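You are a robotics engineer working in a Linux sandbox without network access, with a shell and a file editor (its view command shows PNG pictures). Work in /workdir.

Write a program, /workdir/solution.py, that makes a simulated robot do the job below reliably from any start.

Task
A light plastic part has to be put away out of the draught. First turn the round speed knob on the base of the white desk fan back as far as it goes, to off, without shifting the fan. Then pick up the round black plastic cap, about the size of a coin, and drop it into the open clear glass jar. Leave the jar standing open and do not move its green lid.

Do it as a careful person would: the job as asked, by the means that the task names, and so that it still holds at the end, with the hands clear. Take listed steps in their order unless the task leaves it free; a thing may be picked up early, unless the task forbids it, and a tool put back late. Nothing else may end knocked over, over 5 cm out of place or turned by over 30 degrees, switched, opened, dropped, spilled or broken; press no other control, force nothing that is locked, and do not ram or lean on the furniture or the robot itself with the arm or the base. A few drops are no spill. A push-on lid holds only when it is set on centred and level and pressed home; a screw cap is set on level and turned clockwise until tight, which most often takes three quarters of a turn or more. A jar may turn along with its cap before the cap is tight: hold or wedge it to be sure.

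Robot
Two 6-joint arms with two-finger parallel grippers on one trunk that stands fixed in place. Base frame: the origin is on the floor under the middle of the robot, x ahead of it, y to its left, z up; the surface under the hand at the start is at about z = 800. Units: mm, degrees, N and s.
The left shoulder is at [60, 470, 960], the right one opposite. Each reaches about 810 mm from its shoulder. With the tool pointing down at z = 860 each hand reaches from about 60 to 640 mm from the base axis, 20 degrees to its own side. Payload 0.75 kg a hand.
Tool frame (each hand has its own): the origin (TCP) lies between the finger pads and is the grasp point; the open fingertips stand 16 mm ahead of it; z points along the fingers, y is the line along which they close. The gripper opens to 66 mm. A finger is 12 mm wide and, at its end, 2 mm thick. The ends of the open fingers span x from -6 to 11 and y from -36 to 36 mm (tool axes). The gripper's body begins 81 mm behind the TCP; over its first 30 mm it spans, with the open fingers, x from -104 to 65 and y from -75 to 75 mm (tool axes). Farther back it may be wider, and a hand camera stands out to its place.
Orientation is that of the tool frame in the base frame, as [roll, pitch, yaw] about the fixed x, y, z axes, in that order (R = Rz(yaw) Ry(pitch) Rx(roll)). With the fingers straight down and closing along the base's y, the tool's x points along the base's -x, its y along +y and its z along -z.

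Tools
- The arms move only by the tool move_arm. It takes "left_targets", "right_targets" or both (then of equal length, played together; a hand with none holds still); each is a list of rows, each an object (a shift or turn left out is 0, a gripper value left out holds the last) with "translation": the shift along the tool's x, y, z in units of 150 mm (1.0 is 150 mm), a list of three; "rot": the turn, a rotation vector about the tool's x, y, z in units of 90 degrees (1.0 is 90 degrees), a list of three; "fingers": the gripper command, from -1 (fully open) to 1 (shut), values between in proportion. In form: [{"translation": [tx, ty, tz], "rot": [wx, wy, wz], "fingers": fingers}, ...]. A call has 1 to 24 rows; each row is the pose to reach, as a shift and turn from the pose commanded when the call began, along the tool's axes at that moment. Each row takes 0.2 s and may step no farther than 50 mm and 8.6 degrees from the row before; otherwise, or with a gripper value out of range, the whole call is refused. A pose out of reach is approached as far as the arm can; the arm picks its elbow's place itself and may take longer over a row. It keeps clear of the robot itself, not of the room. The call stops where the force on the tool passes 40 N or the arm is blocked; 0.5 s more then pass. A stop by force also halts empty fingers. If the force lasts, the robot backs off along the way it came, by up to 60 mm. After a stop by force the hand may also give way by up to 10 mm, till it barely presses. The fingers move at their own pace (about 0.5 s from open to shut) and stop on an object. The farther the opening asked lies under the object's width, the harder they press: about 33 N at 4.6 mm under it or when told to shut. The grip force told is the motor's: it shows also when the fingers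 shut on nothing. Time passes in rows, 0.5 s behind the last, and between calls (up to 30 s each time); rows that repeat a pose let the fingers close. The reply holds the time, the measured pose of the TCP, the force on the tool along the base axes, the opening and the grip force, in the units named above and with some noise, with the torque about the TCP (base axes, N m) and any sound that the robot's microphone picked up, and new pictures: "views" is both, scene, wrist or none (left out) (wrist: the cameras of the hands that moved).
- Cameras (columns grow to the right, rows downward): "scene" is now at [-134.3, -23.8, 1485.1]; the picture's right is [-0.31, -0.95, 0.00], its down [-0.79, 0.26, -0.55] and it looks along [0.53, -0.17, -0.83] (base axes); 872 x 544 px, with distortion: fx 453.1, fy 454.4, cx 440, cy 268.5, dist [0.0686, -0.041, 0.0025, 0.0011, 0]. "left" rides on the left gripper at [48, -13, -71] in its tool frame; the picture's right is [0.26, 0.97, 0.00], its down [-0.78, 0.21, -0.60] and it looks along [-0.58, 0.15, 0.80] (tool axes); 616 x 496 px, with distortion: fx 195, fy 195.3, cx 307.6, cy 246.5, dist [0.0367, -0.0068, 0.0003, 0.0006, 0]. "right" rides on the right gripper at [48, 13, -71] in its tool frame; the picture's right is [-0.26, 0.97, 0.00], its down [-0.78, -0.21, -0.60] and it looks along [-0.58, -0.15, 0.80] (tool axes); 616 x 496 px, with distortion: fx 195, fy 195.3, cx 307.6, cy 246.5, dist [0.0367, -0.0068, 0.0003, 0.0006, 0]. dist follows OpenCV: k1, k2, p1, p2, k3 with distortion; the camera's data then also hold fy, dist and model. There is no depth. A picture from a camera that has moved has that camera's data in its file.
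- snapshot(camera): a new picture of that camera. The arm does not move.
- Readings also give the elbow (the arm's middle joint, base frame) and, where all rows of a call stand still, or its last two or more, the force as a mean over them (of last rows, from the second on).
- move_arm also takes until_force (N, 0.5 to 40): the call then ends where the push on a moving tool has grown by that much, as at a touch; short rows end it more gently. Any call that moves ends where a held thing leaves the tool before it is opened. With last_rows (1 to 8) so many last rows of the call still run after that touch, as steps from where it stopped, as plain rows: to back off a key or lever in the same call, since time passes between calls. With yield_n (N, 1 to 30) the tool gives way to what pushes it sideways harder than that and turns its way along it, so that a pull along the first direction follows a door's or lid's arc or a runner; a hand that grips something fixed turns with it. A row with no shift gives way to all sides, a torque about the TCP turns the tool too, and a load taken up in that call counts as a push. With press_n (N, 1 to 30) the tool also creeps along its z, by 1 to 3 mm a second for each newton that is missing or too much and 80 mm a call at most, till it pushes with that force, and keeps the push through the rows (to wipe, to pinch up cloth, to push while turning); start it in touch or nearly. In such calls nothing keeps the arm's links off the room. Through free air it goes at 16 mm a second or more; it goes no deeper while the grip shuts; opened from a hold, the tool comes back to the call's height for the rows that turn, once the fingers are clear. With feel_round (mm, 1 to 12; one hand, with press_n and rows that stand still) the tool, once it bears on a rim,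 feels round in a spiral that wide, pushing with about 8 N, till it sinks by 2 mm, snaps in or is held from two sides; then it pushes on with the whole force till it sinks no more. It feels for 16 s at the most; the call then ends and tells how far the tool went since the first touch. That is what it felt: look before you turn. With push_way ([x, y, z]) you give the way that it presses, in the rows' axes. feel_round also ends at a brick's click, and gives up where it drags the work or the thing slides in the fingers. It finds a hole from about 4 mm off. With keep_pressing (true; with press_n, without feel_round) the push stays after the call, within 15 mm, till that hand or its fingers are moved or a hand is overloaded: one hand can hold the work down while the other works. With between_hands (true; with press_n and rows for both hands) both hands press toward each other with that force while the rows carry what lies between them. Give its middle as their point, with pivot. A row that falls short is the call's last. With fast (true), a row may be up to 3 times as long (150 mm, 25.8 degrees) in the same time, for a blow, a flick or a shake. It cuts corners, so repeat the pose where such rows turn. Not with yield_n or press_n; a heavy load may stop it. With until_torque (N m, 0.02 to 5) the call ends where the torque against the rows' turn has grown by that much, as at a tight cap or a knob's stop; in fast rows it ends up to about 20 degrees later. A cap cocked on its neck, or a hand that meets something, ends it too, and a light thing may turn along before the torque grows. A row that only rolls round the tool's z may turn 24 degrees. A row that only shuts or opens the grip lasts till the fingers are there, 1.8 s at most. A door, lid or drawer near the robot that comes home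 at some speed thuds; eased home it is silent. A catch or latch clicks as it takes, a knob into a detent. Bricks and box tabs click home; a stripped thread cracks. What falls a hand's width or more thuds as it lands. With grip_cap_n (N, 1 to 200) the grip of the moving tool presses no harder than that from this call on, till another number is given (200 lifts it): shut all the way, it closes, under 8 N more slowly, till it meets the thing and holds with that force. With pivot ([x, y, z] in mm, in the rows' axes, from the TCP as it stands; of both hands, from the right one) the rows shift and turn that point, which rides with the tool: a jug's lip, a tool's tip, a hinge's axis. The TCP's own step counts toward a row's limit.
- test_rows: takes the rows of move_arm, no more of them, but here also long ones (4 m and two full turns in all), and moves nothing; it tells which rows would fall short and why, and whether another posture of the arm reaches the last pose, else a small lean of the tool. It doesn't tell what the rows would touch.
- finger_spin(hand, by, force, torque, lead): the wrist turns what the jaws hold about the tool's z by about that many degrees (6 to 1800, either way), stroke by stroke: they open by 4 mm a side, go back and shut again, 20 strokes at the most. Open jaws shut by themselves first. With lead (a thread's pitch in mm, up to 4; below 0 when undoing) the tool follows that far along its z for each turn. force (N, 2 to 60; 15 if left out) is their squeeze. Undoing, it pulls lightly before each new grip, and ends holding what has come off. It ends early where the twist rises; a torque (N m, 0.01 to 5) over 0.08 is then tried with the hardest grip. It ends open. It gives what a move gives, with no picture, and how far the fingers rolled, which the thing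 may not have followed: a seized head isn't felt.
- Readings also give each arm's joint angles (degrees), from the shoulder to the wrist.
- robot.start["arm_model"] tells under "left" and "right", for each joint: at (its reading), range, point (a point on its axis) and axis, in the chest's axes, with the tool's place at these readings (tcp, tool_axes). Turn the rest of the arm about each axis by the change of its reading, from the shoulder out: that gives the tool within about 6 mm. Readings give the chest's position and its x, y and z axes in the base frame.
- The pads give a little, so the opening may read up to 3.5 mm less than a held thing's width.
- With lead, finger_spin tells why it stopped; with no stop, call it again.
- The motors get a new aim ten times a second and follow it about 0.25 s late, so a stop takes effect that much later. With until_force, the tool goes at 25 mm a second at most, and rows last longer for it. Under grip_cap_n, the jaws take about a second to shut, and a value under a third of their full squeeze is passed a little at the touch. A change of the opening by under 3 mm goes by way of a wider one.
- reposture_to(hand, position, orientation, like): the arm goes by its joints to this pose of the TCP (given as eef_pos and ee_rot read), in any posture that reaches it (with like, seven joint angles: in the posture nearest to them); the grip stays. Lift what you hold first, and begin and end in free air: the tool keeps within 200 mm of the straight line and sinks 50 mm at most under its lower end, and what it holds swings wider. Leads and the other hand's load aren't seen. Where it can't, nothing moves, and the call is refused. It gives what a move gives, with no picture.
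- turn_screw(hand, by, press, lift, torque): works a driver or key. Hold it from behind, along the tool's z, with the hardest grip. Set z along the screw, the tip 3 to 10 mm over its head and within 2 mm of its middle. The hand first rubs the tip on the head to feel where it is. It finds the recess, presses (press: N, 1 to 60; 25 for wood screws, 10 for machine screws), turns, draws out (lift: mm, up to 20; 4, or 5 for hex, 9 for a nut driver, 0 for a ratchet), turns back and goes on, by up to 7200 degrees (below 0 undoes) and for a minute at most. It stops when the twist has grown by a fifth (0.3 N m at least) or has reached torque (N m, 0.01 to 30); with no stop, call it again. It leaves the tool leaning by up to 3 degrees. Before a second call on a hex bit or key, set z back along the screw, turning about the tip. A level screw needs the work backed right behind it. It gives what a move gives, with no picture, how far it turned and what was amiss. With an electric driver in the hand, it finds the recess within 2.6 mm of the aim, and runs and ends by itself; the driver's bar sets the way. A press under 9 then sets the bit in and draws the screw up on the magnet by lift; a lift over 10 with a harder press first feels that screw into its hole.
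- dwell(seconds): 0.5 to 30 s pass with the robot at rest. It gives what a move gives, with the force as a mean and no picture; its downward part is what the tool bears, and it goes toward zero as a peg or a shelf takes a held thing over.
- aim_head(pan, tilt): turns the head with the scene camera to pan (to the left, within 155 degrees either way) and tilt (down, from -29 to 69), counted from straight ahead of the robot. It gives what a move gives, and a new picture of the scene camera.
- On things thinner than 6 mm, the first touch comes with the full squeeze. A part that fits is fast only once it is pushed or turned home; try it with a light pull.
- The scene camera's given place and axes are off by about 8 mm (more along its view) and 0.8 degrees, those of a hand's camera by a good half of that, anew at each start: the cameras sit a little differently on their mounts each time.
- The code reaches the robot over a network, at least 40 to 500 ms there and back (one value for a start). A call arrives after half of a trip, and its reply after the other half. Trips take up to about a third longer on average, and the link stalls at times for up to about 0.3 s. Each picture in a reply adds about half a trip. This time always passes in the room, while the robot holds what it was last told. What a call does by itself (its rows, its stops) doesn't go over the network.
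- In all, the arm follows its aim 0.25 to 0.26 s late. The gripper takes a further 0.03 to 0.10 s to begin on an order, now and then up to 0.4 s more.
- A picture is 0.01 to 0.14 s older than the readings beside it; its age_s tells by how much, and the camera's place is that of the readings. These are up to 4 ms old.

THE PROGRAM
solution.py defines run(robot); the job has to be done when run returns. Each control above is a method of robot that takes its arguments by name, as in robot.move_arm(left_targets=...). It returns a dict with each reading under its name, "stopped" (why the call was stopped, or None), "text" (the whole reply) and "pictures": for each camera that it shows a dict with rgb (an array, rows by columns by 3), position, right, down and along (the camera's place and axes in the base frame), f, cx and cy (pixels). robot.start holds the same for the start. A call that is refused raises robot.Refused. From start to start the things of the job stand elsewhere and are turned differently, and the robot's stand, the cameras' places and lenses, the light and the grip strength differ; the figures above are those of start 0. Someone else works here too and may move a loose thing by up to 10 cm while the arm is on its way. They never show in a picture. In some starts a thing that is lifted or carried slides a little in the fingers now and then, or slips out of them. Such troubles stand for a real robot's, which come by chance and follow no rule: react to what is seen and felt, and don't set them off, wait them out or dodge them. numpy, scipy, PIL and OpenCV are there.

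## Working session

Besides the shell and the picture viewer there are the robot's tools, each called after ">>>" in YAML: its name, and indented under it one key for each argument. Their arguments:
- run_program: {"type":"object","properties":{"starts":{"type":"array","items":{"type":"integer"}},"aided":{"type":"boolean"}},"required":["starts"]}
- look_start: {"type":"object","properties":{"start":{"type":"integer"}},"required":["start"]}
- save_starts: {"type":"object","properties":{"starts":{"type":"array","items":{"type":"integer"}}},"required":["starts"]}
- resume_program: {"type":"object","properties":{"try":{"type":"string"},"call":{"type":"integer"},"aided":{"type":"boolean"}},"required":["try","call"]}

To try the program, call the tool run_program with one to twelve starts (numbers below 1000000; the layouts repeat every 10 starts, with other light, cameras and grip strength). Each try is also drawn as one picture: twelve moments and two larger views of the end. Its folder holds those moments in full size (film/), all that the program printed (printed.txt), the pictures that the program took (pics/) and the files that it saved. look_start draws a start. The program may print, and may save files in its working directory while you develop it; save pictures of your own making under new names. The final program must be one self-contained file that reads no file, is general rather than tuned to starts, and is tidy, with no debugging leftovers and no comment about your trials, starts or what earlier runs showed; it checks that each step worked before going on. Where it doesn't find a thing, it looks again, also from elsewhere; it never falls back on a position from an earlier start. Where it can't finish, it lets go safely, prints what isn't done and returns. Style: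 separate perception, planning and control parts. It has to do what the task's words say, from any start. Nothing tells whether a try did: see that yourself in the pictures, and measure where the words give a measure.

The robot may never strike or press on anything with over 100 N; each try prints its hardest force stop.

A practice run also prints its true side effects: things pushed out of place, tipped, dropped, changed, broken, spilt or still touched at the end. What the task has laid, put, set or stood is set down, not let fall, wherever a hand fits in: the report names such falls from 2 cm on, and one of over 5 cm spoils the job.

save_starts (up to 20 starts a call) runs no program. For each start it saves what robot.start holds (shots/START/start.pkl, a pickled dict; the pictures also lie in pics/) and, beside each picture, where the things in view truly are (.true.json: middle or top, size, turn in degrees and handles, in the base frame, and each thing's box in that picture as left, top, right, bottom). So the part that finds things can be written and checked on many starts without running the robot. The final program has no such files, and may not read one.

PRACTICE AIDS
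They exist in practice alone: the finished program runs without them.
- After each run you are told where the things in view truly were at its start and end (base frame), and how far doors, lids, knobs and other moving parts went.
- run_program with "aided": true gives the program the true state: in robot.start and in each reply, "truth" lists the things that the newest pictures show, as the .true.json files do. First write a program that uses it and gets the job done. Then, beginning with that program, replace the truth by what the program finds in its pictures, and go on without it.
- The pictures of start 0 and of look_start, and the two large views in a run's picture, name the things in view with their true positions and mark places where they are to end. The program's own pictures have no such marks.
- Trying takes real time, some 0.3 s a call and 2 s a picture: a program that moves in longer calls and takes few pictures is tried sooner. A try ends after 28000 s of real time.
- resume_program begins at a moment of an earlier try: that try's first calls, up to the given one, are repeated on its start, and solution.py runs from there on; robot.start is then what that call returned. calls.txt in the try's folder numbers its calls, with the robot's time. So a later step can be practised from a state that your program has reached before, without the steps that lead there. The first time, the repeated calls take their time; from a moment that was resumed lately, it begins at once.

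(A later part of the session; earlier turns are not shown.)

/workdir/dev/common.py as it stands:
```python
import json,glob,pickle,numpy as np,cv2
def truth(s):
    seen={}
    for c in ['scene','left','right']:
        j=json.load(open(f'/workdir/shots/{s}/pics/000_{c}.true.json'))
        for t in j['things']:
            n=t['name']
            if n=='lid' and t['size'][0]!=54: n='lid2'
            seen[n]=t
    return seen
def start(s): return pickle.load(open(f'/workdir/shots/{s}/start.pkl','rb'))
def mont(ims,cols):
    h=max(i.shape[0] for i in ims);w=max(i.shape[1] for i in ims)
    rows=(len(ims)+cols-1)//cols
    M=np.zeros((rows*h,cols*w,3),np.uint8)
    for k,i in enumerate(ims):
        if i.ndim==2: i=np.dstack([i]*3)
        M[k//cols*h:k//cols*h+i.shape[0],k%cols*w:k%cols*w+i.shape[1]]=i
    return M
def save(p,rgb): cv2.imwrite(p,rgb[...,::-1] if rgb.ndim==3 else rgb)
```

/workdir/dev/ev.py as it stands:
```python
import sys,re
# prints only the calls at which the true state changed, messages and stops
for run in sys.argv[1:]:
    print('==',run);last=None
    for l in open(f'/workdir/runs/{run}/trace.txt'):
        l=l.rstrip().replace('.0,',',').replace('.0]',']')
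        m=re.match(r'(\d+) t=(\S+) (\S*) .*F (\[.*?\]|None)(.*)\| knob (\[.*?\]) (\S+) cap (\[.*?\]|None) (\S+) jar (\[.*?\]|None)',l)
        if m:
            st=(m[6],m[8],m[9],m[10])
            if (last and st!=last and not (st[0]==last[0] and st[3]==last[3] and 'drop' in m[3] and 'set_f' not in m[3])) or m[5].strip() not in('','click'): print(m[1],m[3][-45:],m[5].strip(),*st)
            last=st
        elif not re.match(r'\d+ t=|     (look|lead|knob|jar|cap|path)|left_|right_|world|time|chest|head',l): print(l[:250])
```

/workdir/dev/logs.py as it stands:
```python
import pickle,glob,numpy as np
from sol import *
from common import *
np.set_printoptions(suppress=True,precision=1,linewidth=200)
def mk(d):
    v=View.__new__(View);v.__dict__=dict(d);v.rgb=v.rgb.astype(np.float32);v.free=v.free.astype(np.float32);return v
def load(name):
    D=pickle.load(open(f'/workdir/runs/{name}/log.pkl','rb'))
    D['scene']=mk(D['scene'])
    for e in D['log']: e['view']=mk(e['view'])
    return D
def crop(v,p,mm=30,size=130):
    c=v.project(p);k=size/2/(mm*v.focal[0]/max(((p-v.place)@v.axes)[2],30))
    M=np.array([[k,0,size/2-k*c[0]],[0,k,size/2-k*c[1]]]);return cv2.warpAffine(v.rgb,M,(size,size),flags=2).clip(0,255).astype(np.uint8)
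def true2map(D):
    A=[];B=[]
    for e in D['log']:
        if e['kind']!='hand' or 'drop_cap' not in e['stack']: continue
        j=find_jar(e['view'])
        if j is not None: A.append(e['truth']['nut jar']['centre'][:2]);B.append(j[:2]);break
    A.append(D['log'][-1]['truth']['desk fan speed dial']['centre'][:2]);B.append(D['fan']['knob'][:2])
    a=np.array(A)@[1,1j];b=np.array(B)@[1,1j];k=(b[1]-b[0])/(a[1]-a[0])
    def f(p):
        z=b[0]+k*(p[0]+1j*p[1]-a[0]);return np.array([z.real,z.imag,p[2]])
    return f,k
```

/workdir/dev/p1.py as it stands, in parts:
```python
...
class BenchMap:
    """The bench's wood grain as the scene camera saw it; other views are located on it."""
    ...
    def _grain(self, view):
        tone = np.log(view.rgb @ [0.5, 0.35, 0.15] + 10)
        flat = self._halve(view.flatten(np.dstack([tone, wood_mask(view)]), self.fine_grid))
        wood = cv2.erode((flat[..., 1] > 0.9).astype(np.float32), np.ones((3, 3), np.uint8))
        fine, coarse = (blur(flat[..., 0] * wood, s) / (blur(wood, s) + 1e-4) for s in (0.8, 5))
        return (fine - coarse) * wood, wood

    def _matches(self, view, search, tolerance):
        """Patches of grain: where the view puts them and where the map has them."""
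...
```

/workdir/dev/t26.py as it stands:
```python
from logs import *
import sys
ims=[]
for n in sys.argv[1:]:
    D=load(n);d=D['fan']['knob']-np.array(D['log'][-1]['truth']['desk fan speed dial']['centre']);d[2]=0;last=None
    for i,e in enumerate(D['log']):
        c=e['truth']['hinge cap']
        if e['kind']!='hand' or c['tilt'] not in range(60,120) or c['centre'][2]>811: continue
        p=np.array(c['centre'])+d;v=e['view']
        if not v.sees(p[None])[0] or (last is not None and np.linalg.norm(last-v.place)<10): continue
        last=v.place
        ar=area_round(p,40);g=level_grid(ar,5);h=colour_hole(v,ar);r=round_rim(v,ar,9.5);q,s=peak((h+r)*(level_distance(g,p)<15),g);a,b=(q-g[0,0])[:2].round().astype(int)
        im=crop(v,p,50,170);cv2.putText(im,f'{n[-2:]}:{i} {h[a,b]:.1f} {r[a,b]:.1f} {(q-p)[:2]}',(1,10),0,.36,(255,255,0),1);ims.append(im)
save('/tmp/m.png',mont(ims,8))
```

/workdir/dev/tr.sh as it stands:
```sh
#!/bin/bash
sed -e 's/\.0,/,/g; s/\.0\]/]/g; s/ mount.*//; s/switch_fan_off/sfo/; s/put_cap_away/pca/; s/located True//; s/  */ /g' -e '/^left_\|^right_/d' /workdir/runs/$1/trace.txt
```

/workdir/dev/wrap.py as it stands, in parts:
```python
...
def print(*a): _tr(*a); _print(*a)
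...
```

>>> run_program:
  starts: [31,32,33,34,36,39]
  aided: true

```text
start 31: the program ran to its end; ended at 901 s after 324 calls; force stops 4, the hardest at 40 N; side effects: none; picture: runs/012_start31/film.png
truly, at the start (base frame, mm): desk fan speed dial middle [480.0, -210.0, 847.0], turned to 80.0 degrees (shut 0.0, open 120.0); hinge cap middle [434.0, -59.0, 805.0], turned 25.0 degrees; nut jar middle [371.0, 10.0, 844.0], turned -56.0 degrees; desk fan vanes middle [480.0, -238.0, 1065.0], turned to 18734.3 degrees (shut 0.0, open 180.0); lid middle [380.0, 180.0, 807.0], turned -90.0 degrees; desk fan middle [480.0, -280.0, 999.0], turned 180.0 degrees; spray bottle trigger middle [350.0, 389.0, 1025.0], turned to -0.0 degrees (shut 0.0, open 20.0); spray bottle middle [350.0, 352.0, 935.0], turned -90.0 degrees; kitchen scale middle [558.0, 80.0, 809.0], turned 0.0 degrees; cleaning brush middle [515.0, 270.0, 817.0], turned -78.0 degrees; kitchen scale tare button middle [613.0, -6.0, 819.0], slid to -0.0 (shut 0.0, open 2.0)
truly, at the end (base frame, mm): desk fan speed dial middle [480.0, -210.0, 847.0], turned to -0.0 degrees (shut 0.0, open 120.0); nut jar middle [334.0, 80.0, 844.0], turned -53.0 degrees; spray bottle trigger middle [350.0, 389.0, 1025.0], turned to -0.0 degrees (shut 0.0, open 20.0); lid middle [380.0, 180.0, 807.0], turned -90.0 degrees; desk fan vanes middle [480.0, -238.0, 1065.0], turned to 229200.9 degrees (shut 0.0, open 180.0); spray bottle middle [350.0, 352.0, 935.0], turned -90.0 degrees; kitchen scale middle [558.0, 80.0, 809.0], turned 0.0 degrees; desk fan middle [480.0, -280.0, 999.0], turned -180.0 degrees; kitchen scale tare button middle [613.0, -6.0, 819.0], slid to -0.0 (shut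 0.0, open 2.0); cleaning brush middle [515.0, 270.0, 817.0], turned -78.0 degrees; cleaning rag middle [373.0, 598.0, 801.0], its own corners [[266.0, 695.0, 801.0], [274.0, 497.0, 801.0], [473.0, 505.0, 801.0], [465.0, 702.0, 801.0]], 100% lying open; test probe middle [677.0, 3.0, 806.0], turned -95.0 degrees
truly, parts that move: desk fan speed dial turns from 0 (shut) to 120 (open) degrees: 80 at the start, -0 to 81.7 on the way, -0 at the end; desk fan vanes turns from 0 (shut) to 180 (open) degrees: 18734.3 at the start, 18734.3 to 229201 on the way, 229201 at the end; spray bottle trigger turns from 0 (shut) to 20 (open) degrees: -0 at the start, -0 to -0 on the way, -0 at the end; kitchen scale tare button slides from 0 (shut) to 2 (open) mm: -0 at the start, -0 to -0 on the way, -0 at the end; slotted terminal screw turns from 0 (shut) to 340 (open) degrees: 0 at the start, 0 to 0 on the way, 0 at the end; middle right small parts cabinet drawer slides from 0 (shut) to 117 (open) mm: 0 at the start, 0 to 0 on the way, 0 at the end; top right small parts cabinet drawer slides from 0 (shut) to 117 (open) mm: 0 at the start, 0 to 0 on the way, 0 at the end; bottom right small parts cabinet drawer slides from 0 (shut) to 117 (open) mm: 0 at the start, 0 to 0 on the way, 0 at the end
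The knob is at its stop, 1 mm from where it was first seen.
Trying again, because the jar has been moved.
injected
Trying again, because the cap is not in the fingers.
Trying again, because a move ended early (stopped in row 2 (right hand): the held thing left the tool; the commanded pose is now the measured one).
Trying again, because a move ended early (stopped in row 22 (right hand): the force on the tool passed its limit at 40 N (the readings are from after the stop); the commanded pose is now the measured one).
Trying again, because a move ended early (stopped in row 20 (right hand): the force on the tool passed its limit at 40 N (the readings are from after the stop); the commanded pose is now the measured one).
Trying again, because the cap is not to be seen within reach.
Trying again, because the cap is not to be seen within reach.
Trying again, because a move ended early (stopped in row 7 (right hand): the force on the tool passed its limit at 40 N (the readings are from after the stop); the commanded pose is now the measured one).
Trying again, because the cap is not to be seen within reach.
Trying again, because the cap is not to be seen within reach.
Trying again, because a move ended early (stopped in row 3 (right hand): the force on the tool passed its limit at 40 N (the readings are from after the stop); the commanded pose is now the measured one).
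Not done: the cap is not seen in the jar, because the cap is not to be seen within reach.

start 32: the program ran to its end; ended at 814 s after 298 calls; force stops 0; side effects: none; picture: runs/012_start32/film.png
truly, at the start (base frame, mm): desk fan speed dial middle [480.0, -260.0, 847.0], turned to 80.0 degrees (shut 0.0, open 120.0); hinge cap middle [409.0, -166.0, 805.0], turned 172.0 degrees; nut jar middle [346.0, -53.0, 844.0], turned -65.0 degrees; spray bottle trigger middle [350.0, 339.0, 1025.0], turned to -0.0 degrees (shut 0.0, open 20.0); desk fan vanes middle [480.0, -288.0, 1065.0], turned to 17241.9 degrees (shut 0.0, open 180.0); desk fan middle [480.0, -330.0, 999.0], turned 180.0 degrees; spray bottle middle [350.0, 302.0, 935.0], turned -90.0 degrees; cleaning rag middle [373.0, 548.0, 801.0], its own corners [[266.0, 645.0, 801.0], [274.0, 447.0, 801.0], [473.0, 455.0, 801.0], [465.0, 652.0, 801.0]], 100% lying open; slotted terminal screw middle [527.0, 376.0, 828.0], turned to 0.0 degrees (shut 0.0, open 340.0); cross-head terminal screw middle [523.0, 344.0, 828.0], turned to 0.0 degrees (shut 0.0, open 340.0); radio board middle [535.0, 485.0, 809.0], turned -114.0 degrees; terminal block middle [525.0, 360.0, 813.0], turned -97.0 degrees; lamp driver board middle [525.0, 590.0, 809.0], turned -71.0 degrees
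truly, at the end (base frame, mm): desk fan speed dial middle [480.0, -260.0, 847.0], turned to 0.0 degrees (shut 0.0, open 120.0); hinge cap middle [387.0, -251.0, 809.0], turned -106.0 degrees; nut jar middle [346.0, -53.0, 844.0], turned -65.0 degrees; spray bottle trigger middle [350.0, 339.0, 1025.0], turned to -0.0 degrees (shut 0.0, open 20.0); desk fan vanes middle [480.0, -288.0, 1065.0], turned to 236763.2 degrees (shut 0.0, open 180.0); desk fan middle [480.0, -330.0, 999.0], turned -180.0 degrees; spray bottle middle [350.0, 302.0, 935.0], turned -90.0 degrees; cleaning rag middle [373.0, 548.0, 801.0], its own corners [[266.0, 645.0, 801.0], [274.0, 447.0, 801.0], [473.0, 455.0, 801.0], [465.0, 652.0, 801.0]], 100% lying open; lid middle [380.0, 130.0, 807.0], turned -90.0 degrees; kitchen scale tare button middle [613.0, -56.0, 819.0], slid to -0.0 (shut 0.0, open 2.0); kitchen scale middle [558.0, 30.0, 809.0], turned 0.0 degrees; cross-head terminal screw middle [523.0, 344.0, 828.0], turned to 0.0 degrees (shut 0.0, open 340.0); radio board middle [535.0, 485.0, 809.0], turned -114.0 degrees; terminal block middle [525.0, 360.0, 813.0], turned -97.0 degrees; lamp driver board middle [525.0, 590.0, 809.0], turned -71.0 degrees
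truly, parts that move: desk fan speed dial turns from 0 (shut) to 120 (open) degrees: 80 at the start, -0 to 80.2 on the way, 0 at the end; spray bottle trigger turns from 0 (shut) to 20 (open) degrees: -0 at the start, -0 to -0 on the way, -0 at the end; desk fan vanes turns from 0 (shut) to 180 (open) degrees: 17241.9 at the start, 17241.9 to 236763 on the way, 236763 at the end; slotted terminal screw turns from 0 (shut) to 340 (open) degrees: 0 at the start, 0 to 0 on the way, 0 at the end; cross-head terminal screw turns from 0 (shut) to 340 (open) degrees: 0 at the start, 0 to 0 on the way, 0 at the end; kitchen scale tare button slides from 0 (shut) to 2 (open) mm: -0 at the start, -0 to -0 on the way, -0 at the end; middle right small parts cabinet drawer slides from 0 (shut) to 117 (open) mm: 0 at the start, 0 to 0 on the way, 0 at the end; top right small parts cabinet drawer slides from 0 (shut) to 117 (open) mm: 0 at the start, 0 to 0 on the way, 0 at the end
The knob is at its stop, 0 mm from where it was first seen.
Trying again, because the cap is not where it was seen.
injected
Trying again, because the cap is not in the fingers.
Trying again, because the cap is not where it was seen.
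Trying again, because the cap is not where it was seen.
Trying again, because the cap is not where it was seen.
Trying again, because the cap is not to be seen within reach.
Trying again, because the cap is not where it was seen.
Trying again, because the cap is not where it was seen.
Trying again, because the cap is not where it was seen.
Trying again, because the cap is not where it was seen.
Trying again, because the cap is not to be seen within reach.
Not done: the cap is not seen in the jar, because the cap is not where it was seen.

start 33: the program ran to its end; ended at 721 s after 334 calls; force stops 0; side effects: none; picture: runs/012_start33/film.png
truly, at the start (base frame, mm): desk fan speed dial middle [480.0, -210.0, 847.0], turned to 80.0 degrees (shut 0.0, open 120.0); hinge cap middle [416.0, -7.0, 805.0], turned -62.0 degrees; nut jar middle [302.0, -29.0, 844.0], turned -161.0 degrees; desk fan vanes middle [480.0, -238.0, 1065.0], turned to 18354.9 degrees (shut 0.0, open 180.0); desk fan middle [480.0, -280.0, 999.0], turned 180.0 degrees; lid middle [380.0, 180.0, 807.0], turned -90.0 degrees; spray bottle trigger middle [350.0, 389.0, 1025.0], turned to -0.0 degrees (shut 0.0, open 20.0); spray bottle middle [350.0, 353.0, 935.0], turned -90.0 degrees; kitchen scale middle [558.0, 80.0, 809.0], turned 0.0 degrees; kitchen scale tare button middle [613.0, -6.0, 819.0], slid to -0.0 (shut 0.0, open 2.0); cleaning brush middle [515.0, 270.0, 817.0], turned -78.0 degrees
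truly, at the end (base frame, mm): desk fan speed dial middle [479.0, -210.0, 847.0], turned to -0.0 degrees (shut 0.0, open 120.0); hinge cap middle [443.0, 106.0, 805.0], turned -40.0 degrees; nut jar middle [302.0, -29.0, 844.0], turned -161.0 degrees; spray bottle trigger middle [350.0, 389.0, 1025.0], turned to -0.0 degrees (shut 0.0, open 20.0); lid middle [380.0, 180.0, 807.0], turned -90.0 degrees; desk fan vanes middle [479.0, -238.0, 1065.0], turned to 337833.7 degrees (shut 0.0, open 180.0); kitchen scale middle [558.0, 80.0, 809.0], turned 0.0 degrees; spray bottle middle [350.0, 353.0, 935.0], turned -90.0 degrees; kitchen scale tare button middle [613.0, -6.0, 819.0], slid to -0.0 (shut 0.0, open 2.0); desk fan middle [480.0, -280.0, 999.0], turned -180.0 degrees; cleaning brush middle [515.0, 270.0, 817.0], turned -78.0 degrees; test probe middle [677.0, 3.0, 806.0], turned -95.0 degrees; cleaning rag middle [373.0, 598.0, 801.0], its own corners [[266.0, 695.0, 801.0], [274.0, 497.0, 801.0], [473.0, 505.0, 801.0], [465.0, 702.0, 801.0]], 100% lying open; lid middle [610.0, 300.0, 847.0], turned -120.0 degrees; test probe middle [716.0, 43.0, 806.0], turned -86.0 degrees; flux jar middle [610.0, 300.0, 825.0], turned -120.0 degrees
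truly, parts that move: desk fan speed dial turns from 0 (shut) to 120 (open) degrees: 80 at the start, -0 to 80.2 on the way, -0 at the end; desk fan vanes turns from 0 (shut) to 180 (open) degrees: 18354.9 at the start, 18354.9 to 337834 on the way, 337834 at the end; spray bottle trigger turns from 0 (shut) to 20 (open) degrees: -0 at the start, -0 to -0 on the way, -0 at the end; kitchen scale tare button slides from 0 (shut) to 2 (open) mm: -0 at the start, -0 to -0 on the way, -0 at the end; top right small parts cabinet drawer slides from 0 (shut) to 117 (open) mm: 0 at the start, 0 to 0 on the way, 0 at the end; middle right small parts cabinet drawer slides from 0 (shut) to 117 (open) mm: 0 at the start, 0 to 0 on the way, 0 at the end; bottom right small parts cabinet drawer slides from 0 (shut) to 117 (open) mm: 0 at the start, 0 to 0 on the way, 0 at the end; desk lamp switch slides from 0 (shut) to 2 (open) mm: -0 at the start, -0 to -0 on the way, -0 at the end
The knob is at its stop, 1 mm from where it was first seen.
injected
Trying again, because the cap is not in the fingers.
injected
Trying again, because the cap is not in the fingers.
Trying again, because the cap is not where it was seen.
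Trying again, because the cap is not where it was seen.
Trying again, because the fingers did not shut on the cap.
Trying again, because the cap is not where it was seen.
Trying again, because the cap is not where it was seen.
Trying again, because the cap is not where it was seen.
Trying again, because the cap is not to be seen within reach.
Trying again, because the cap is not where it was seen.
Trying again, because the cap is not where it was seen.
Not done: the cap is not seen in the jar, because the cap is not where it was seen.

start 34: the program ran to its end; ended at 880 s after 341 calls; force stops 0; side effects: none; picture: runs/012_start34/film.png
truly, at the start (base frame, mm): desk fan speed dial middle [480.0, -260.0, 847.0], turned to 80.0 degrees (shut 0.0, open 120.0); hinge cap middle [340.0, -132.0, 805.0], turned -63.0 degrees; nut jar middle [386.0, -43.0, 844.0], turned 146.0 degrees; desk fan vanes middle [480.0, -288.0, 1065.0], turned to 18860.7 degrees (shut 0.0, open 180.0); lid middle [380.0, 130.0, 807.0], turned -90.0 degrees; spray bottle trigger middle [350.0, 339.0, 1025.0], turned to -0.0 degrees (shut 0.0, open 20.0); spray bottle middle [350.0, 302.0, 935.0], turned -90.0 degrees; desk fan middle [480.0, -330.0, 999.0], turned 180.0 degrees; kitchen scale middle [558.0, 30.0, 809.0], turned 0.0 degrees; cleaning brush middle [515.0, 220.0, 817.0], turned -78.0 degrees; kitchen scale tare button middle [613.0, -56.0, 819.0], slid to -0.0 (shut 0.0, open 2.0)
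truly, at the end (base frame, mm): desk fan speed dial middle [480.0, -260.0, 847.0], turned to -0.0 degrees (shut 0.0, open 120.0); hinge cap middle [148.0, -125.0, 51.0], turned 80.0 degrees; nut jar middle [347.0, -125.0, 844.0], turned 145.0 degrees; spray bottle trigger middle [350.0, 339.0, 1025.0], turned to -0.0 degrees (shut 0.0, open 20.0); desk fan vanes middle [480.0, -288.0, 1065.0], turned to 237822.1 degrees (shut 0.0, open 180.0); desk fan middle [480.0, -330.0, 999.0], turned -180.0 degrees; lid middle [380.0, 130.0, 807.0], turned -90.0 degrees; kitchen scale middle [558.0, 30.0, 809.0], turned 0.0 degrees; kitchen scale tare button middle [613.0, -56.0, 819.0], slid to -0.0 (shut 0.0, open 2.0); spray bottle middle [350.0, 302.0, 935.0], turned -90.0 degrees; test probe middle [677.0, -47.0, 806.0], turned -95.0 degrees; cleaning brush middle [515.0, 220.0, 817.0], turned -78.0 degrees; cleaning rag middle [373.0, 548.0, 801.0], its own corners [[266.0, 645.0, 801.0], [274.0, 447.0, 801.0], [473.0, 455.0, 801.0], [465.0, 652.0, 801.0]], 100% lying open; test probe middle [716.0, -7.0, 806.0], turned -86.0 degrees
truly, parts that move: desk fan speed dial turns from 0 (shut) to 120 (open) degrees: 80 at the start, -0 to 80.5 on the way, -0 at the end; desk fan vanes turns from 0 (shut) to 180 (open) degrees: 18860.7 at the start, 18860.7 to 237822 on the way, 237822 at the end; spray bottle trigger turns from 0 (shut) to 20 (open) degrees: -0 at the start, -0 to -0 on the way, -0 at the end; kitchen scale tare button slides from 0 (shut) to 2 (open) mm: -0 at the start, -0 to -0 on the way, -0 at the end; top right small parts cabinet drawer slides from 0 (shut) to 117 (open) mm: 0 at the start, 0 to 0 on the way, 0 at the end; middle right small parts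 cabinet drawer slides from 0 (shut) to 117 (open) mm: 0 at the start, 0 to 0 on the way, 0 at the end; bottom right small parts cabinet drawer slides from 0 (shut) to 117 (open) mm: 0 at the start, 0 to 0 on the way, 0 at the end; desk lamp switch slides from 0 (shut) to 2 (open) mm: -0 at the start, -0 to -0 on the way, -0 at the end
The knob is at its stop, 0 mm from where it was first seen.
injected
Trying again, because the cap is not in the fingers.
Trying again, because the jar has been moved.
Trying again, because the cap is not to be seen within reach.
Trying again, because the cap is not to be seen within reach.
Trying again, because the cap is not to be seen within reach.
Trying again, because the cap is not to be seen within reach.
Trying again, because the cap is not to be seen within reach.
Trying again, because the cap is not to be seen within reach.
Trying again, because the cap is not to be seen within reach.
Trying again, because the cap is not to be seen within reach.
Trying again, because the cap is not to be seen within reach.
Not done: the cap is not seen in the jar, because the cap is not to be seen within reach.

start 36: the program ran to its end; ended at 369 s after 176 calls; force stops 0; side effects: none; picture: runs/012_start36/film.png
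truly, at the start (base frame, mm): desk fan speed dial middle [480.0, -210.0, 847.0], turned to 80.0 degrees (shut 0.0, open 120.0); hinge cap middle [382.0, -45.0, 805.0], turned 116.0 degrees; nut jar middle [313.0, -39.0, 844.0], turned -121.0 degrees; desk fan vanes middle [480.0, -238.0, 1065.0], turned to 18405.5 degrees (shut 0.0, open 180.0); desk fan middle [480.0, -280.0, 999.0], turned 180.0 degrees; lid middle [380.0, 180.0, 807.0], turned -90.0 degrees; spray bottle middle [350.0, 353.0, 935.0], turned -90.0 degrees; kitchen scale middle [558.0, 80.0, 809.0], turned 0.0 degrees; kitchen scale tare button middle [613.0, -6.0, 819.0], slid to -0.0 (shut 0.0, open 2.0); cleaning brush middle [515.0, 270.0, 817.0], turned -78.0 degrees
truly, at the end (base frame, mm): desk fan speed dial middle [480.0, -210.0, 847.0], turned to -0.0 degrees (shut 0.0, open 120.0); hinge cap middle [330.0, -38.0, 811.0], turned 21.0 degrees; nut jar middle [313.0, -39.0, 844.0], turned -121.0 degrees; spray bottle trigger middle [350.0, 389.0, 1025.0], turned to -0.0 degrees (shut 0.0, open 20.0); desk fan vanes middle [480.0, -238.0, 1065.0], turned to 273917.0 degrees (shut 0.0, open 180.0); desk fan middle [480.0, -280.0, 999.0], turned -180.0 degrees; lid middle [380.0, 180.0, 807.0], turned -90.0 degrees; spray bottle middle [350.0, 353.0, 935.0], turned -90.0 degrees; kitchen scale middle [558.0, 80.0, 809.0], turned 0.0 degrees; kitchen scale tare button middle [613.0, -6.0, 819.0], slid to -0.0 (shut 0.0, open 2.0); cleaning rag middle [373.0, 598.0, 801.0], its own corners [[266.0, 695.0, 801.0], [274.0, 497.0, 801.0], [473.0, 505.0, 801.0], [465.0, 702.0, 801.0]], 100% lying open; cleaning brush middle [515.0, 270.0, 817.0], turned -78.0 degrees; test probe middle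 [677.0, 3.0, 806.0], turned -95.0 degrees
truly, parts that move: desk fan speed dial turns from 0 (shut) to 120 (open) degrees: 80 at the start, -0 to 80.2 on the way, -0 at the end; desk fan vanes turns from 0 (shut) to 180 (open) degrees: 18405.5 at the start, 18405.5 to 273917 on the way, 273917 at the end; kitchen scale tare button slides from 0 (shut) to 2 (open) mm: -0 at the start, -0 to -0 on the way, -0 at the end; slotted terminal screw turns from 0 (shut) to 340 (open) degrees: 0 at the start, 0 to 0 on the way, 0 at the end; spray bottle trigger turns from 0 (shut) to 20 (open) degrees: -0 at the start, -0 to -0 on the way, -0 at the end; middle right small parts cabinet drawer slides from 0 (shut) to 117 (open) mm: 0 at the start, 0 to 0 on the way, 0 at the end; top right small parts cabinet drawer slides from 0 (shut) to 117 (open) mm: 0 at the start, 0 to 0 on the way, 0 at the end; bottom right small parts cabinet drawer slides from 0 (shut) to 117 (open) mm: 0 at the start, 0 to 0 on the way, 0 at the end
The knob is at its stop, 0 mm from where it was first seen.
injected
Trying again, because the cap is not in the fingers.
injected
Trying again, because the cap is not in the fingers.
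injected
Trying again, because the cap is not in the fingers.
The cap lies in the jar.

start 39: the program ran to its end; ended at 369 s after 178 calls; force stops 0; side effects: none; picture: runs/012_start39/film.png
truly, at the start (base frame, mm): desk fan speed dial middle [480.0, -260.0, 847.0], turned to 80.0 degrees (shut 0.0, open 120.0); hinge cap middle [321.0, -117.0, 805.0], turned 118.0 degrees; nut jar middle [370.0, -11.0, 844.0], turned -163.0 degrees; desk fan vanes middle [480.0, -288.0, 1065.0], turned to 19189.5 degrees (shut 0.0, open 180.0); lid middle [380.0, 130.0, 807.0], turned -90.0 degrees; desk fan middle [480.0, -330.0, 999.0], turned 180.0 degrees; spray bottle middle [350.0, 303.0, 935.0], turned -90.0 degrees; kitchen scale middle [558.0, 30.0, 809.0], turned 0.0 degrees; cleaning brush middle [515.0, 220.0, 817.0], turned -78.0 degrees; kitchen scale tare button middle [613.0, -56.0, 819.0], slid to -0.0 (shut 0.0, open 2.0)
truly, at the end (base frame, mm): desk fan speed dial middle [480.0, -260.0, 847.0], turned to -0.0 degrees (shut 0.0, open 120.0); hinge cap middle [380.0, -25.0, 809.0], turned -180.0 degrees; nut jar middle [370.0, -11.0, 844.0], turned -163.0 degrees; spray bottle trigger middle [350.0, 339.0, 1025.0], turned to -0.0 degrees (shut 0.0, open 20.0); lid middle [380.0, 130.0, 807.0], turned -90.0 degrees; desk fan vanes middle [480.0, -288.0, 1065.0], turned to 250728.7 degrees (shut 0.0, open 180.0); kitchen scale middle [558.0, 30.0, 809.0], turned 0.0 degrees; kitchen scale tare button middle [613.0, -56.0, 819.0], slid to -0.0 (shut 0.0, open 2.0); spray bottle middle [350.0, 303.0, 935.0], turned -90.0 degrees; desk fan middle [480.0, -330.0, 999.0], turned -180.0 degrees; cleaning brush middle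 [515.0, 220.0, 817.0], turned -78.0 degrees; test probe middle [677.0, -47.0, 806.0], turned -95.0 degrees; cleaning rag middle [373.0, 548.0, 801.0], its own corners [[266.0, 645.0, 801.0], [274.0, 447.0, 801.0], [473.0, 455.0, 801.0], [465.0, 652.0, 801.0]], 100% lying open; lid middle [610.0, 250.0, 847.0], turned -120.0 degrees; test probe middle [716.0, -7.0, 806.0], turned -86.0 degrees; flux jar middle [610.0, 250.0, 825.0], turned -120.0 degrees
truly, parts that move: desk fan speed dial turns from 0 (shut) to 120 (open) degrees: 80 at the start, -0 to 80.1 on the way, -0 at the end; desk fan vanes turns from 0 (shut) to 180 (open) degrees: 19189.5 at the start, 19189.5 to 250729 on the way, 250729 at the end; kitchen scale tare button slides from 0 (shut) to 2 (open) mm: -0 at the start, -0 to -0 on the way, -0 at the end; spray bottle trigger turns from 0 (shut) to 20 (open) degrees: -0 at the start, -0 to -0 on the way, -0 at the end; middle right small parts cabinet drawer slides from 0 (shut) to 117 (open) mm: 0 at the start, 0 to 0 on the way, 0 at the end; top right small parts cabinet drawer slides from 0 (shut) to 117 (open) mm: 0 at the start, 0 to 0 on the way, 0 at the end; bottom right small parts cabinet drawer slides from 0 (shut) to 117 (open) mm: 0 at the start, 0 to 0 on the way, 0 at the end; desk lamp switch slides from 0 (shut) to 2 (open) mm: -0 at the start, -0 to -0 on the way, -0 at the end
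The knob is at its stop, 0 mm from where it was first seen.
Trying again, because the cap is not where it was seen.
Trying again, because a move ended early (stopped in row 1 (right hand): the held thing left the tool; the commanded pose is now the measured one).
injected
Trying again, because the cap is not in the fingers.
injected
Trying again, because the cap is not in the fingers.
The cap lies in the jar.
```

```bash
cd /workdir/dev; python ev.py 012_start31 012_start39 | cut -c1-130 | uniq | sed 's/attempt>//; s/>move>lead>follow//' | grep -v 'TEXT\|^stopped\|^Trying' | head -42; for r in 012_start32 012_start33; do echo $r; grep -E '^     cap|^Trying|injected|^world' ../runs/$r/trace.txt | cut -c1-110 | tr -s ' ' | sed 's/Trying again, because//; s/the cap is not where it was seen./NW/; s/ cap//' | tr '\n' ';'; echo; done
```

```text
== 012_start31
The knob is at its stop, 1 mm from where it was first seen.
64 pick>travel  [480, -210, 847] [434, -59, 805] 0 [334, 80, 844]
80 pick>set_fingers  [480, -210, 847] [433, -59, 805] 0 [334, 80, 844]
82 pick>settle  [480, -210, 847] [434, -61, 918] 1 [334, 80, 844]
83 move>lead>follow  [480, -210, 847] [434, -60, 918] 5 [334, 80, 844]
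84 set_fingers thud [480, -210, 847] [481, -56, 806] 1 [334, 80, 844]
85 set_fingers  [480, -210, 847] [481, -56, 805] 0 [334, 80, 844]
injected
105 pick>set_fingers  [480, -210, 847] [488, -51, 805] 0 [334, 80, 844]
106 pick>set_fingers  [480, -210, 847] [488, -51, 806] 0 [334, 80, 844]
107 pick>settle  [480, -210, 847] [486, -55, 912] 1 [334, 80, 844]
108 move>lead>follow stopped in row 2 (right hand): the held thing left the tool; the commanded pose is now the measured o
109 search>travel  [480, -210, 847] [660, -153, 809] 90 [334, 80, 844]
132 in_jar>travel stopped in row 22 (right hand): the force on the tool passed its limit at 40 N (the rea
156 in_jar>travel stopped in row 20 (right hand): the force on the tool passed its limit at 40 N (the rea
236 in_jar>travel stopped in row 7 (right hand): the force on the tool passed its limit at 40 N (the read
301 in_jar>travel stopped in row 3 (right hand): the force on the tool passed its limit at 40 N (the read
Not done: the cap is not seen in the jar, because the cap is not to be seen within reach.
== 012_start39
The knob is at its stop, 0 mm from where it was first seen.
83 pick>settle  [480, -260, 847] [338, -141, 805] 0 [370, -11, 844]
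84 pick>confirm_cap>look>look>picture  [480, -260, 847] [368, -183, 805] 0 [370, -11, 844]
104 pick>set_fingers  [480, -260, 847] [370, -183, 805] 0 [370, -11, 844]
106 pick>settle  [480, -260, 847] [370, -185, 918] 1 [370, -11, 844]
107 move>lead>follow stopped in row 1 (right hand): the held thing left the tool; the commanded pose is now the measured o
122 pick>set_fingers  [480, -260, 847] [353, -195, 805] 0 [370, -11, 844]
124 pick>settle  [480, -260, 847] [356, -196, 924] 1 [370, -11, 844]
125 set_fingers thud [480, -260, 847] [317, -139, 809] 90 [370, -11, 844]
126 set_fingers  [480, -260, 847] [264, -81, 809] 90 [370, -11, 844]
injected
127 search>travel  [480, -260, 847] [264, -80, 809] 90 [370, -11, 844]
144 pick>set_fingers  [480, -260, 847] [257, -81, 809] 90 [370, -11, 844]
145 pick>set_fingers  [480, -260, 847] [258, -81, 809] 90 [370, -11, 844]
146 pick>settle  [480, -260, 847] [260, -81, 923] 90 [370, -11, 844]
147 move>lead>follow  [480, -260, 847] [262, -84, 924] 89 [370, -11, 844]
148 set_fingers thud [480, -260, 847] [262, -83, 809] 90 [370, -11, 844]
149 set_fingers  [480, -260, 847] [262, -84, 809] 90 [370, -11, 844]
injected
164 pick>set_fingers  [480, -260, 847] [267, -88, 809] 89 [370, -11, 844]
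165 pick>set_fingers  [480, -260, 847] [267, -88, 808] 89 [370, -11, 844]
166 pick>settle  [480, -260, 847] [268, -87, 924] 89 [370, -11, 844]
012_start32
 [ 406.9 -175.6] 0.82 1.13; [ 406.9 -175.6] 0.87 1.04; [ 407.9 -176.6] 0.80 1.92;; NW; [ 365.9 -250.6] 0.73 1.28; [ 365.9 -251.6] 0.73 1.20; [ 365.9 -251.6] 0.77 1.19; [ 365.9 -251.6] 0.68 1.96; [ 365.9 -251.6] 0.45 1.82;injected; the is not in the fingers.; [ 384.6 -263. ] 0.47 1.33; [ 387.6 -264. ] 0.32 1.15; [ 387.6 -264. ] 0.33 1.21;; NW; [ 384.6 -262. ] 0.44 1.30;; NW;; [ 381.6 -260. ] 0.36 1.89;; NW;;;;;;;;; the is not to be seen within reach.;;;;;;;; [ 379.9 -260.6] 0.31 1.84; [ 385.9 -264.6] 0.31 1.26;; NW; [ 383.9 -261.6] 0.43 1.39;; NW;; [ 380.9 -260.6] 0.34 2.03;; NW;;; [ 380.9 -260.6] 0.33 2.03;; NW;;;;;;;;; the is not to be seen within reach.;;;;;;;; [ 379.9 -259.6] 0.28 1.56; [ 386.9 -264.6] 0.34 1.28;;world (Fan(knob=array([ 478.3, -271.6, 848. ]), heading=91.47250070143384), array([344.6, -62.1, 873.5]));
012_start33
 [398.7 -15.3] 1.15 1.01; [399.7 -15.3] 1.44 1.88; [399.7 -15.3] 1.46 1.73; [399.7 -15.3] 1.51 1.89; [398.7 -15.3] 1.41 2.12; [398.7 -15.3] 1.31 1.92;injected; the is not in the fingers.; [392.9 -18.9] 0.67 1.64; [392.9 -15.9] 0.83 1.69; [391.9 -15.9] 0.86 1.39; [391.9 -14.9] 0.82 1.05; [391.9 -14.9] 0.84 1.23; [392.9 -13.9] 0.88 1.19;injected; the is not in the fingers.; [391.9 -4.6] 1.60 1.66; [391.9 -4.6] 1.68 1.77; [390.9 -4.6] 1.58 2.05; [419.9 86.4] 0.79 1.82; NW; [420.9 86.4] 1.33 1.14; [421.9 86.4] 1.61 1.59; [420.9 86.4] 1.53 2.03; [419.9 86.4] 1.12 2.18;; NW; [420.9 86.4] 1.49 0.95; [421.9 86.4] 1.59 1.61; [419.9 86.4] 1.45 1.68; [420.9 85.4] 1.19 2.10; [418.9 83.4] 0.80 1.92; the fingers did not shut on the.; [427.8 94.3] 1.27 1.27; [424.8 94.3] 1.34 1.78; [424.8 94.3] 1.22 1.80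; [424.8 93.3] 0.90 1.54;; NW; [425.8 94.3] 1.26 1.09; [426.8 94.3] 1.41 1.68; [425.8 94.3] 1.30 1.75;; NW;; [425.8 94.3] 1.27 1.56; [426.8 94.3] 1.44 1.61; [424.8 94.3] 1.17 1.78;; NW;;;;;;;;; the is not to be seen within reach.; [425.7 93.7] 1.33 2.11; [424.7 94.7] 1.38 1.80; [426.7 93.7] 1.27 1.61; [424.7 91.7] 0.94 1.35;; NW; [426.7 93.7] 1.29 1.51; [425.7 94.7] 1.42 1.82; [425.7 94.7] 1.29 1.70; [424.7 91.7] 0.96 1.32;; NW; [426.7 94.7] 1.26 0.87; [425.7 94.7] 1.42 1.74; [426.7 93.7] 1.26 1.56; [424.7 91.7] 0.97 1.19;;world (Fan(knob=array([ 459.9, -211.2, 848. ]), heading=92.11009912625657), array([286.8, -35.4, 873.5]));
```

```bash
cd /workdir/dev; sed -n '104,107p' ../runs/012_start39/calls.txt | cut -c1-200; grep -A16 -m1 'TEXT' ../runs/012_start39/trace.txt | grep right_; python - <<'E'
import re,numpy as np
from logs import *
for l in open('/workdir/runs/012_start31/trace.txt'):
    if 'passed its limit' in l and l[0].isdigit(): print(last.strip()[:130]);print(l[:110])
    if 'path' in l: last=l
E
python ev.py 012_start33 | cut -c1-120 | sed 's/attempt>//; s/>move>lead>follow//' | grep -v Trying | sed -n '1,4p;/44[0-9], 9/p;/44[0-9], 10/p'; ./tr.sh 012_start33 | grep -B12 'did not shut' | sed 's/| knob.*cap/cap/' | cut -c1-150
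```

```text
104 212.7 s move_arm
105 214.0 s move_arm
106 216.6 s move_arm
107 217.9 s move_arm
right_eef_pos: [369.8, -184.5, 937.9]
right_ee_rot: [178.8, 7.5, -105.5]
right_wrist_force: [1.9, 0.5, 1.
path [ 479.2  -28.7 1002.8   29.7  -18.8] -> [319.6  51.  915.  -85.8   5. ] 5 min 29 56 1.0 cpu 2.5
132 t=321.1 attempt>in_jar>travel>move>lead>follow 22 [333.3, 28.4, 931.7] w 0.0 F [-13.3, -21.7, -6.0] stoppe
path [ 477.2  -29.7 1001.9   29.8  -18.6] -> [319.5  50.7 915.  -85.8   5. ] 5 min 29 57 1.6 cpu 3.4
156 t=404.6 attempt>in_jar>travel>move>lead>follow 21 [342.4, 18.5, 937.3] w 0.0 F [-17.4, -30.4, -7.4] stoppe
path [418.8  27.1 934.7  60.3 -17.6] -> [320.   50.5 915.  -85.8   5. ] 5 min 29 71 1.5 cpu 2.9
236 t=640.9 attempt>in_jar>travel>move>lead>follow 8 [336.6, 21.6, 918.9] w 44.2 F [-15.3, -27.9, -6.5] stoppe
path [416.7  28.8 952.   60.2 -19.6] -> [320.3  50.8 915.  -85.8   5. ] 5 min 29 71 1.6 cpu 3.1
301 t=834.6 attempt>in_jar>travel>move>lead>follow 6 [337.8, 17.5, 940.9] w 44.2 F [-15.3, -27.7, -7.4] stoppe
== 012_start33
75 stroke>set_fingers  [479, -210, 847] [416, -7, 805] 0 [302, -29, 844]
The knob is at its stop, 1 mm from where it was first seen.
98 pick>set_fingers  [479, -210, 847] [415, -7, 805] 1 [302, -29, 844]
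183 pick>set_fingers  [479, -210, 847] [443, 106, 805] 0 [302, -29, 844]
178 t=377.0 attempt>pick>settle>move>lead>follow 2 [433.8, 86, 823.3] w 43.8 F [3.9, 4.8, 5.6] cap [438, 98, 805] 0 jar [302, -29, 844]
 lead [-3. 0.3 -5.6] [-0.1 0.3 -0. ]
179 t=378.2 attempt>pick>settle>move>lead>follow 1 [434.8, 85.3, 823] w 43.8 F [3.4, 2.8, -1.9] cap [438, 98, 805] 0 jar [302, -29, 844]
180 t=379.4 attempt>pick>settle>move>lead>follow 1 [433.5, 86.6, 823.6] w 43.8 F [5.2, 7.8, -2.7] cap [438, 98, 805] 0 jar [302, -29, 844]
181 t=380.4 attempt>pick>confirm_cap>look>look>picture 1 [433.5, 86.7, 823.8] w 43.8 F [6.5, 8.7, -3] cap [438, 98, 805] 0 jar [302, -29, 844]
 look 84 located False pose [420.7 89. 804.1 57.1 -35. ] offset [-16.3 -3.2 -4.8] twist [-0.7 -2. 3.8]
 jar None
182 t=None attempt>pick>confirm_cap>look>look_from_head 0 None w None F None cap [438, 98, 805] 0 jar [302, -29, 844]
 jar [286.6 -35.7 873.5]
 cap [418.9 83.4] 0.80 1.92
183 t=386.6 attempt>pick>set_fingers 1 [433.5, 87.8, 826.5] w 0.0 F [0.2, 0.1, -2.2] cap [443, 106, 805] 0 jar [302, -29, 844]
184 t=387.7 attempt>pick>set_fingers 1 [433.6, 87.9, 826.8] w 0.0 F [-0.7, 0.7, -2.1] cap [443, 106, 805] 0 jar [302, -29, 844]
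Trying again, because the fingers did not shut on the cap.
```

```bash
cd /workdir/dev; sed -e "s/if e\['kind'\]!='hand' or c\['tilt'\] not in range(60,120) or/if e['kind']!='hand' or 'confirm_cap' not in e['stack'] or c['tilt']<60 or/" -e 's/crop(v,p,50,170)/crop(v,p,60,170)/; s/mont(ims,8)/mont(ims[:32],8)/' -e "s/{(q-p)\[:2\]}'/{(q-p)[:2]} {int(e[\"located\"])}'/" t26.py > t28.py; python t28.py 012_start32 012_start33; for r in ../runs/0{08,09,11,12}*; do echo -n "$(grep -c 'located False' $r/trace.txt) "; done
```

```text
0 0 0 0 0 0 0 0 0 0 0 0 0 0 0 0 11 0 0 0 
```

View /tmp/m.png

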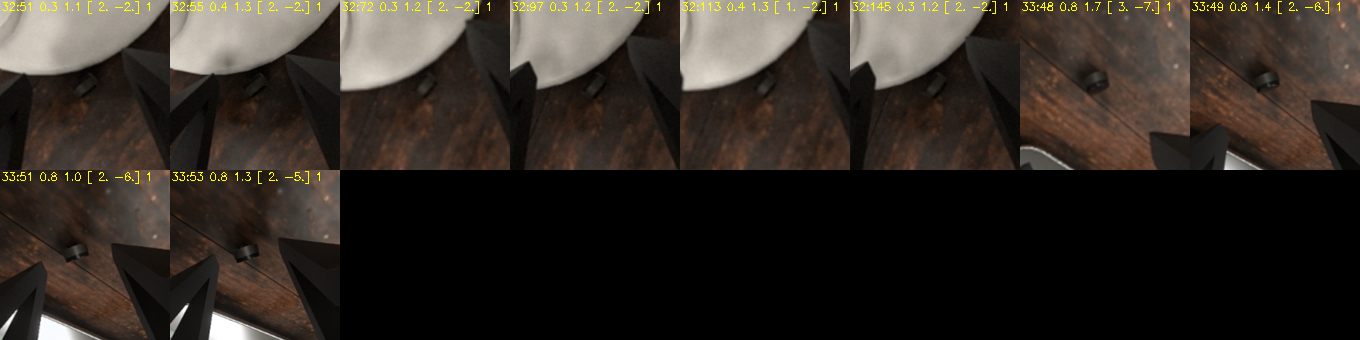

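```bash
cd /workdir/dev; cat > t29.py <<'E'
from logs import *
D=load('012_start33');B=BenchMap(D['scene']);ims=[]
for i,e in enumerate(D['log']):
    if e['kind']=='hand' and not e['located']:
        v=e['view'];print(i,v.place,e['frame'][0],[len(B._matches(v,s,t)[0]) for s,t in ((30,5),(5,2),(3,1.2))])
        if i==84:
            g,w=B._grain(v);ims=[v.rgb.astype(np.uint8),(128+600*g).clip(0,255).astype(np.uint8)[::-1,::-1],(128+600*B.grain).clip(0,255).astype(np.uint8)[::-1,::-1]]
save('/tmp/m.png',mont(ims,3)[:,:1700])
E
python t29.py
```

```text
72 [357.9  31.2 849.9] [422.8  88.3 802. ] [13, 11, 9]
84 [363.8  23.7 851.7] [420.7  89.  804.1] [16, 10, 9]
96 [359.3  36.4 844.2] [427.2  96.3 804.5] [16, 10, 9]
106 [369.4  28.  860.2] [428.3  96.4 820. ] [15, 11, 10]
117 [359.8  36.5 858.9] [427.4  96.4 818.8] [16, 13, 11]
138 [369.5  26.7 859.4] [428.6  95.2 819.3] [17, 10, 8]
140 [369.7  28.8 844.6] [428.7  97.8 805.5] [12, 8, 8]
150 [368.8  28.9 859.4] [428.1  96.9 818.9] [14, 11, 8]
152 [368.4  28.6 844.2] [428.2  96.3 804.1] [12, 8, 5]
162 [371.1  26.1 859.1] [430.1  94.4 818.9] [16, 11, 9]
164 [369.7  27.7 846. ] [428.7  96.1 805.8] [13, 8, 9]
```

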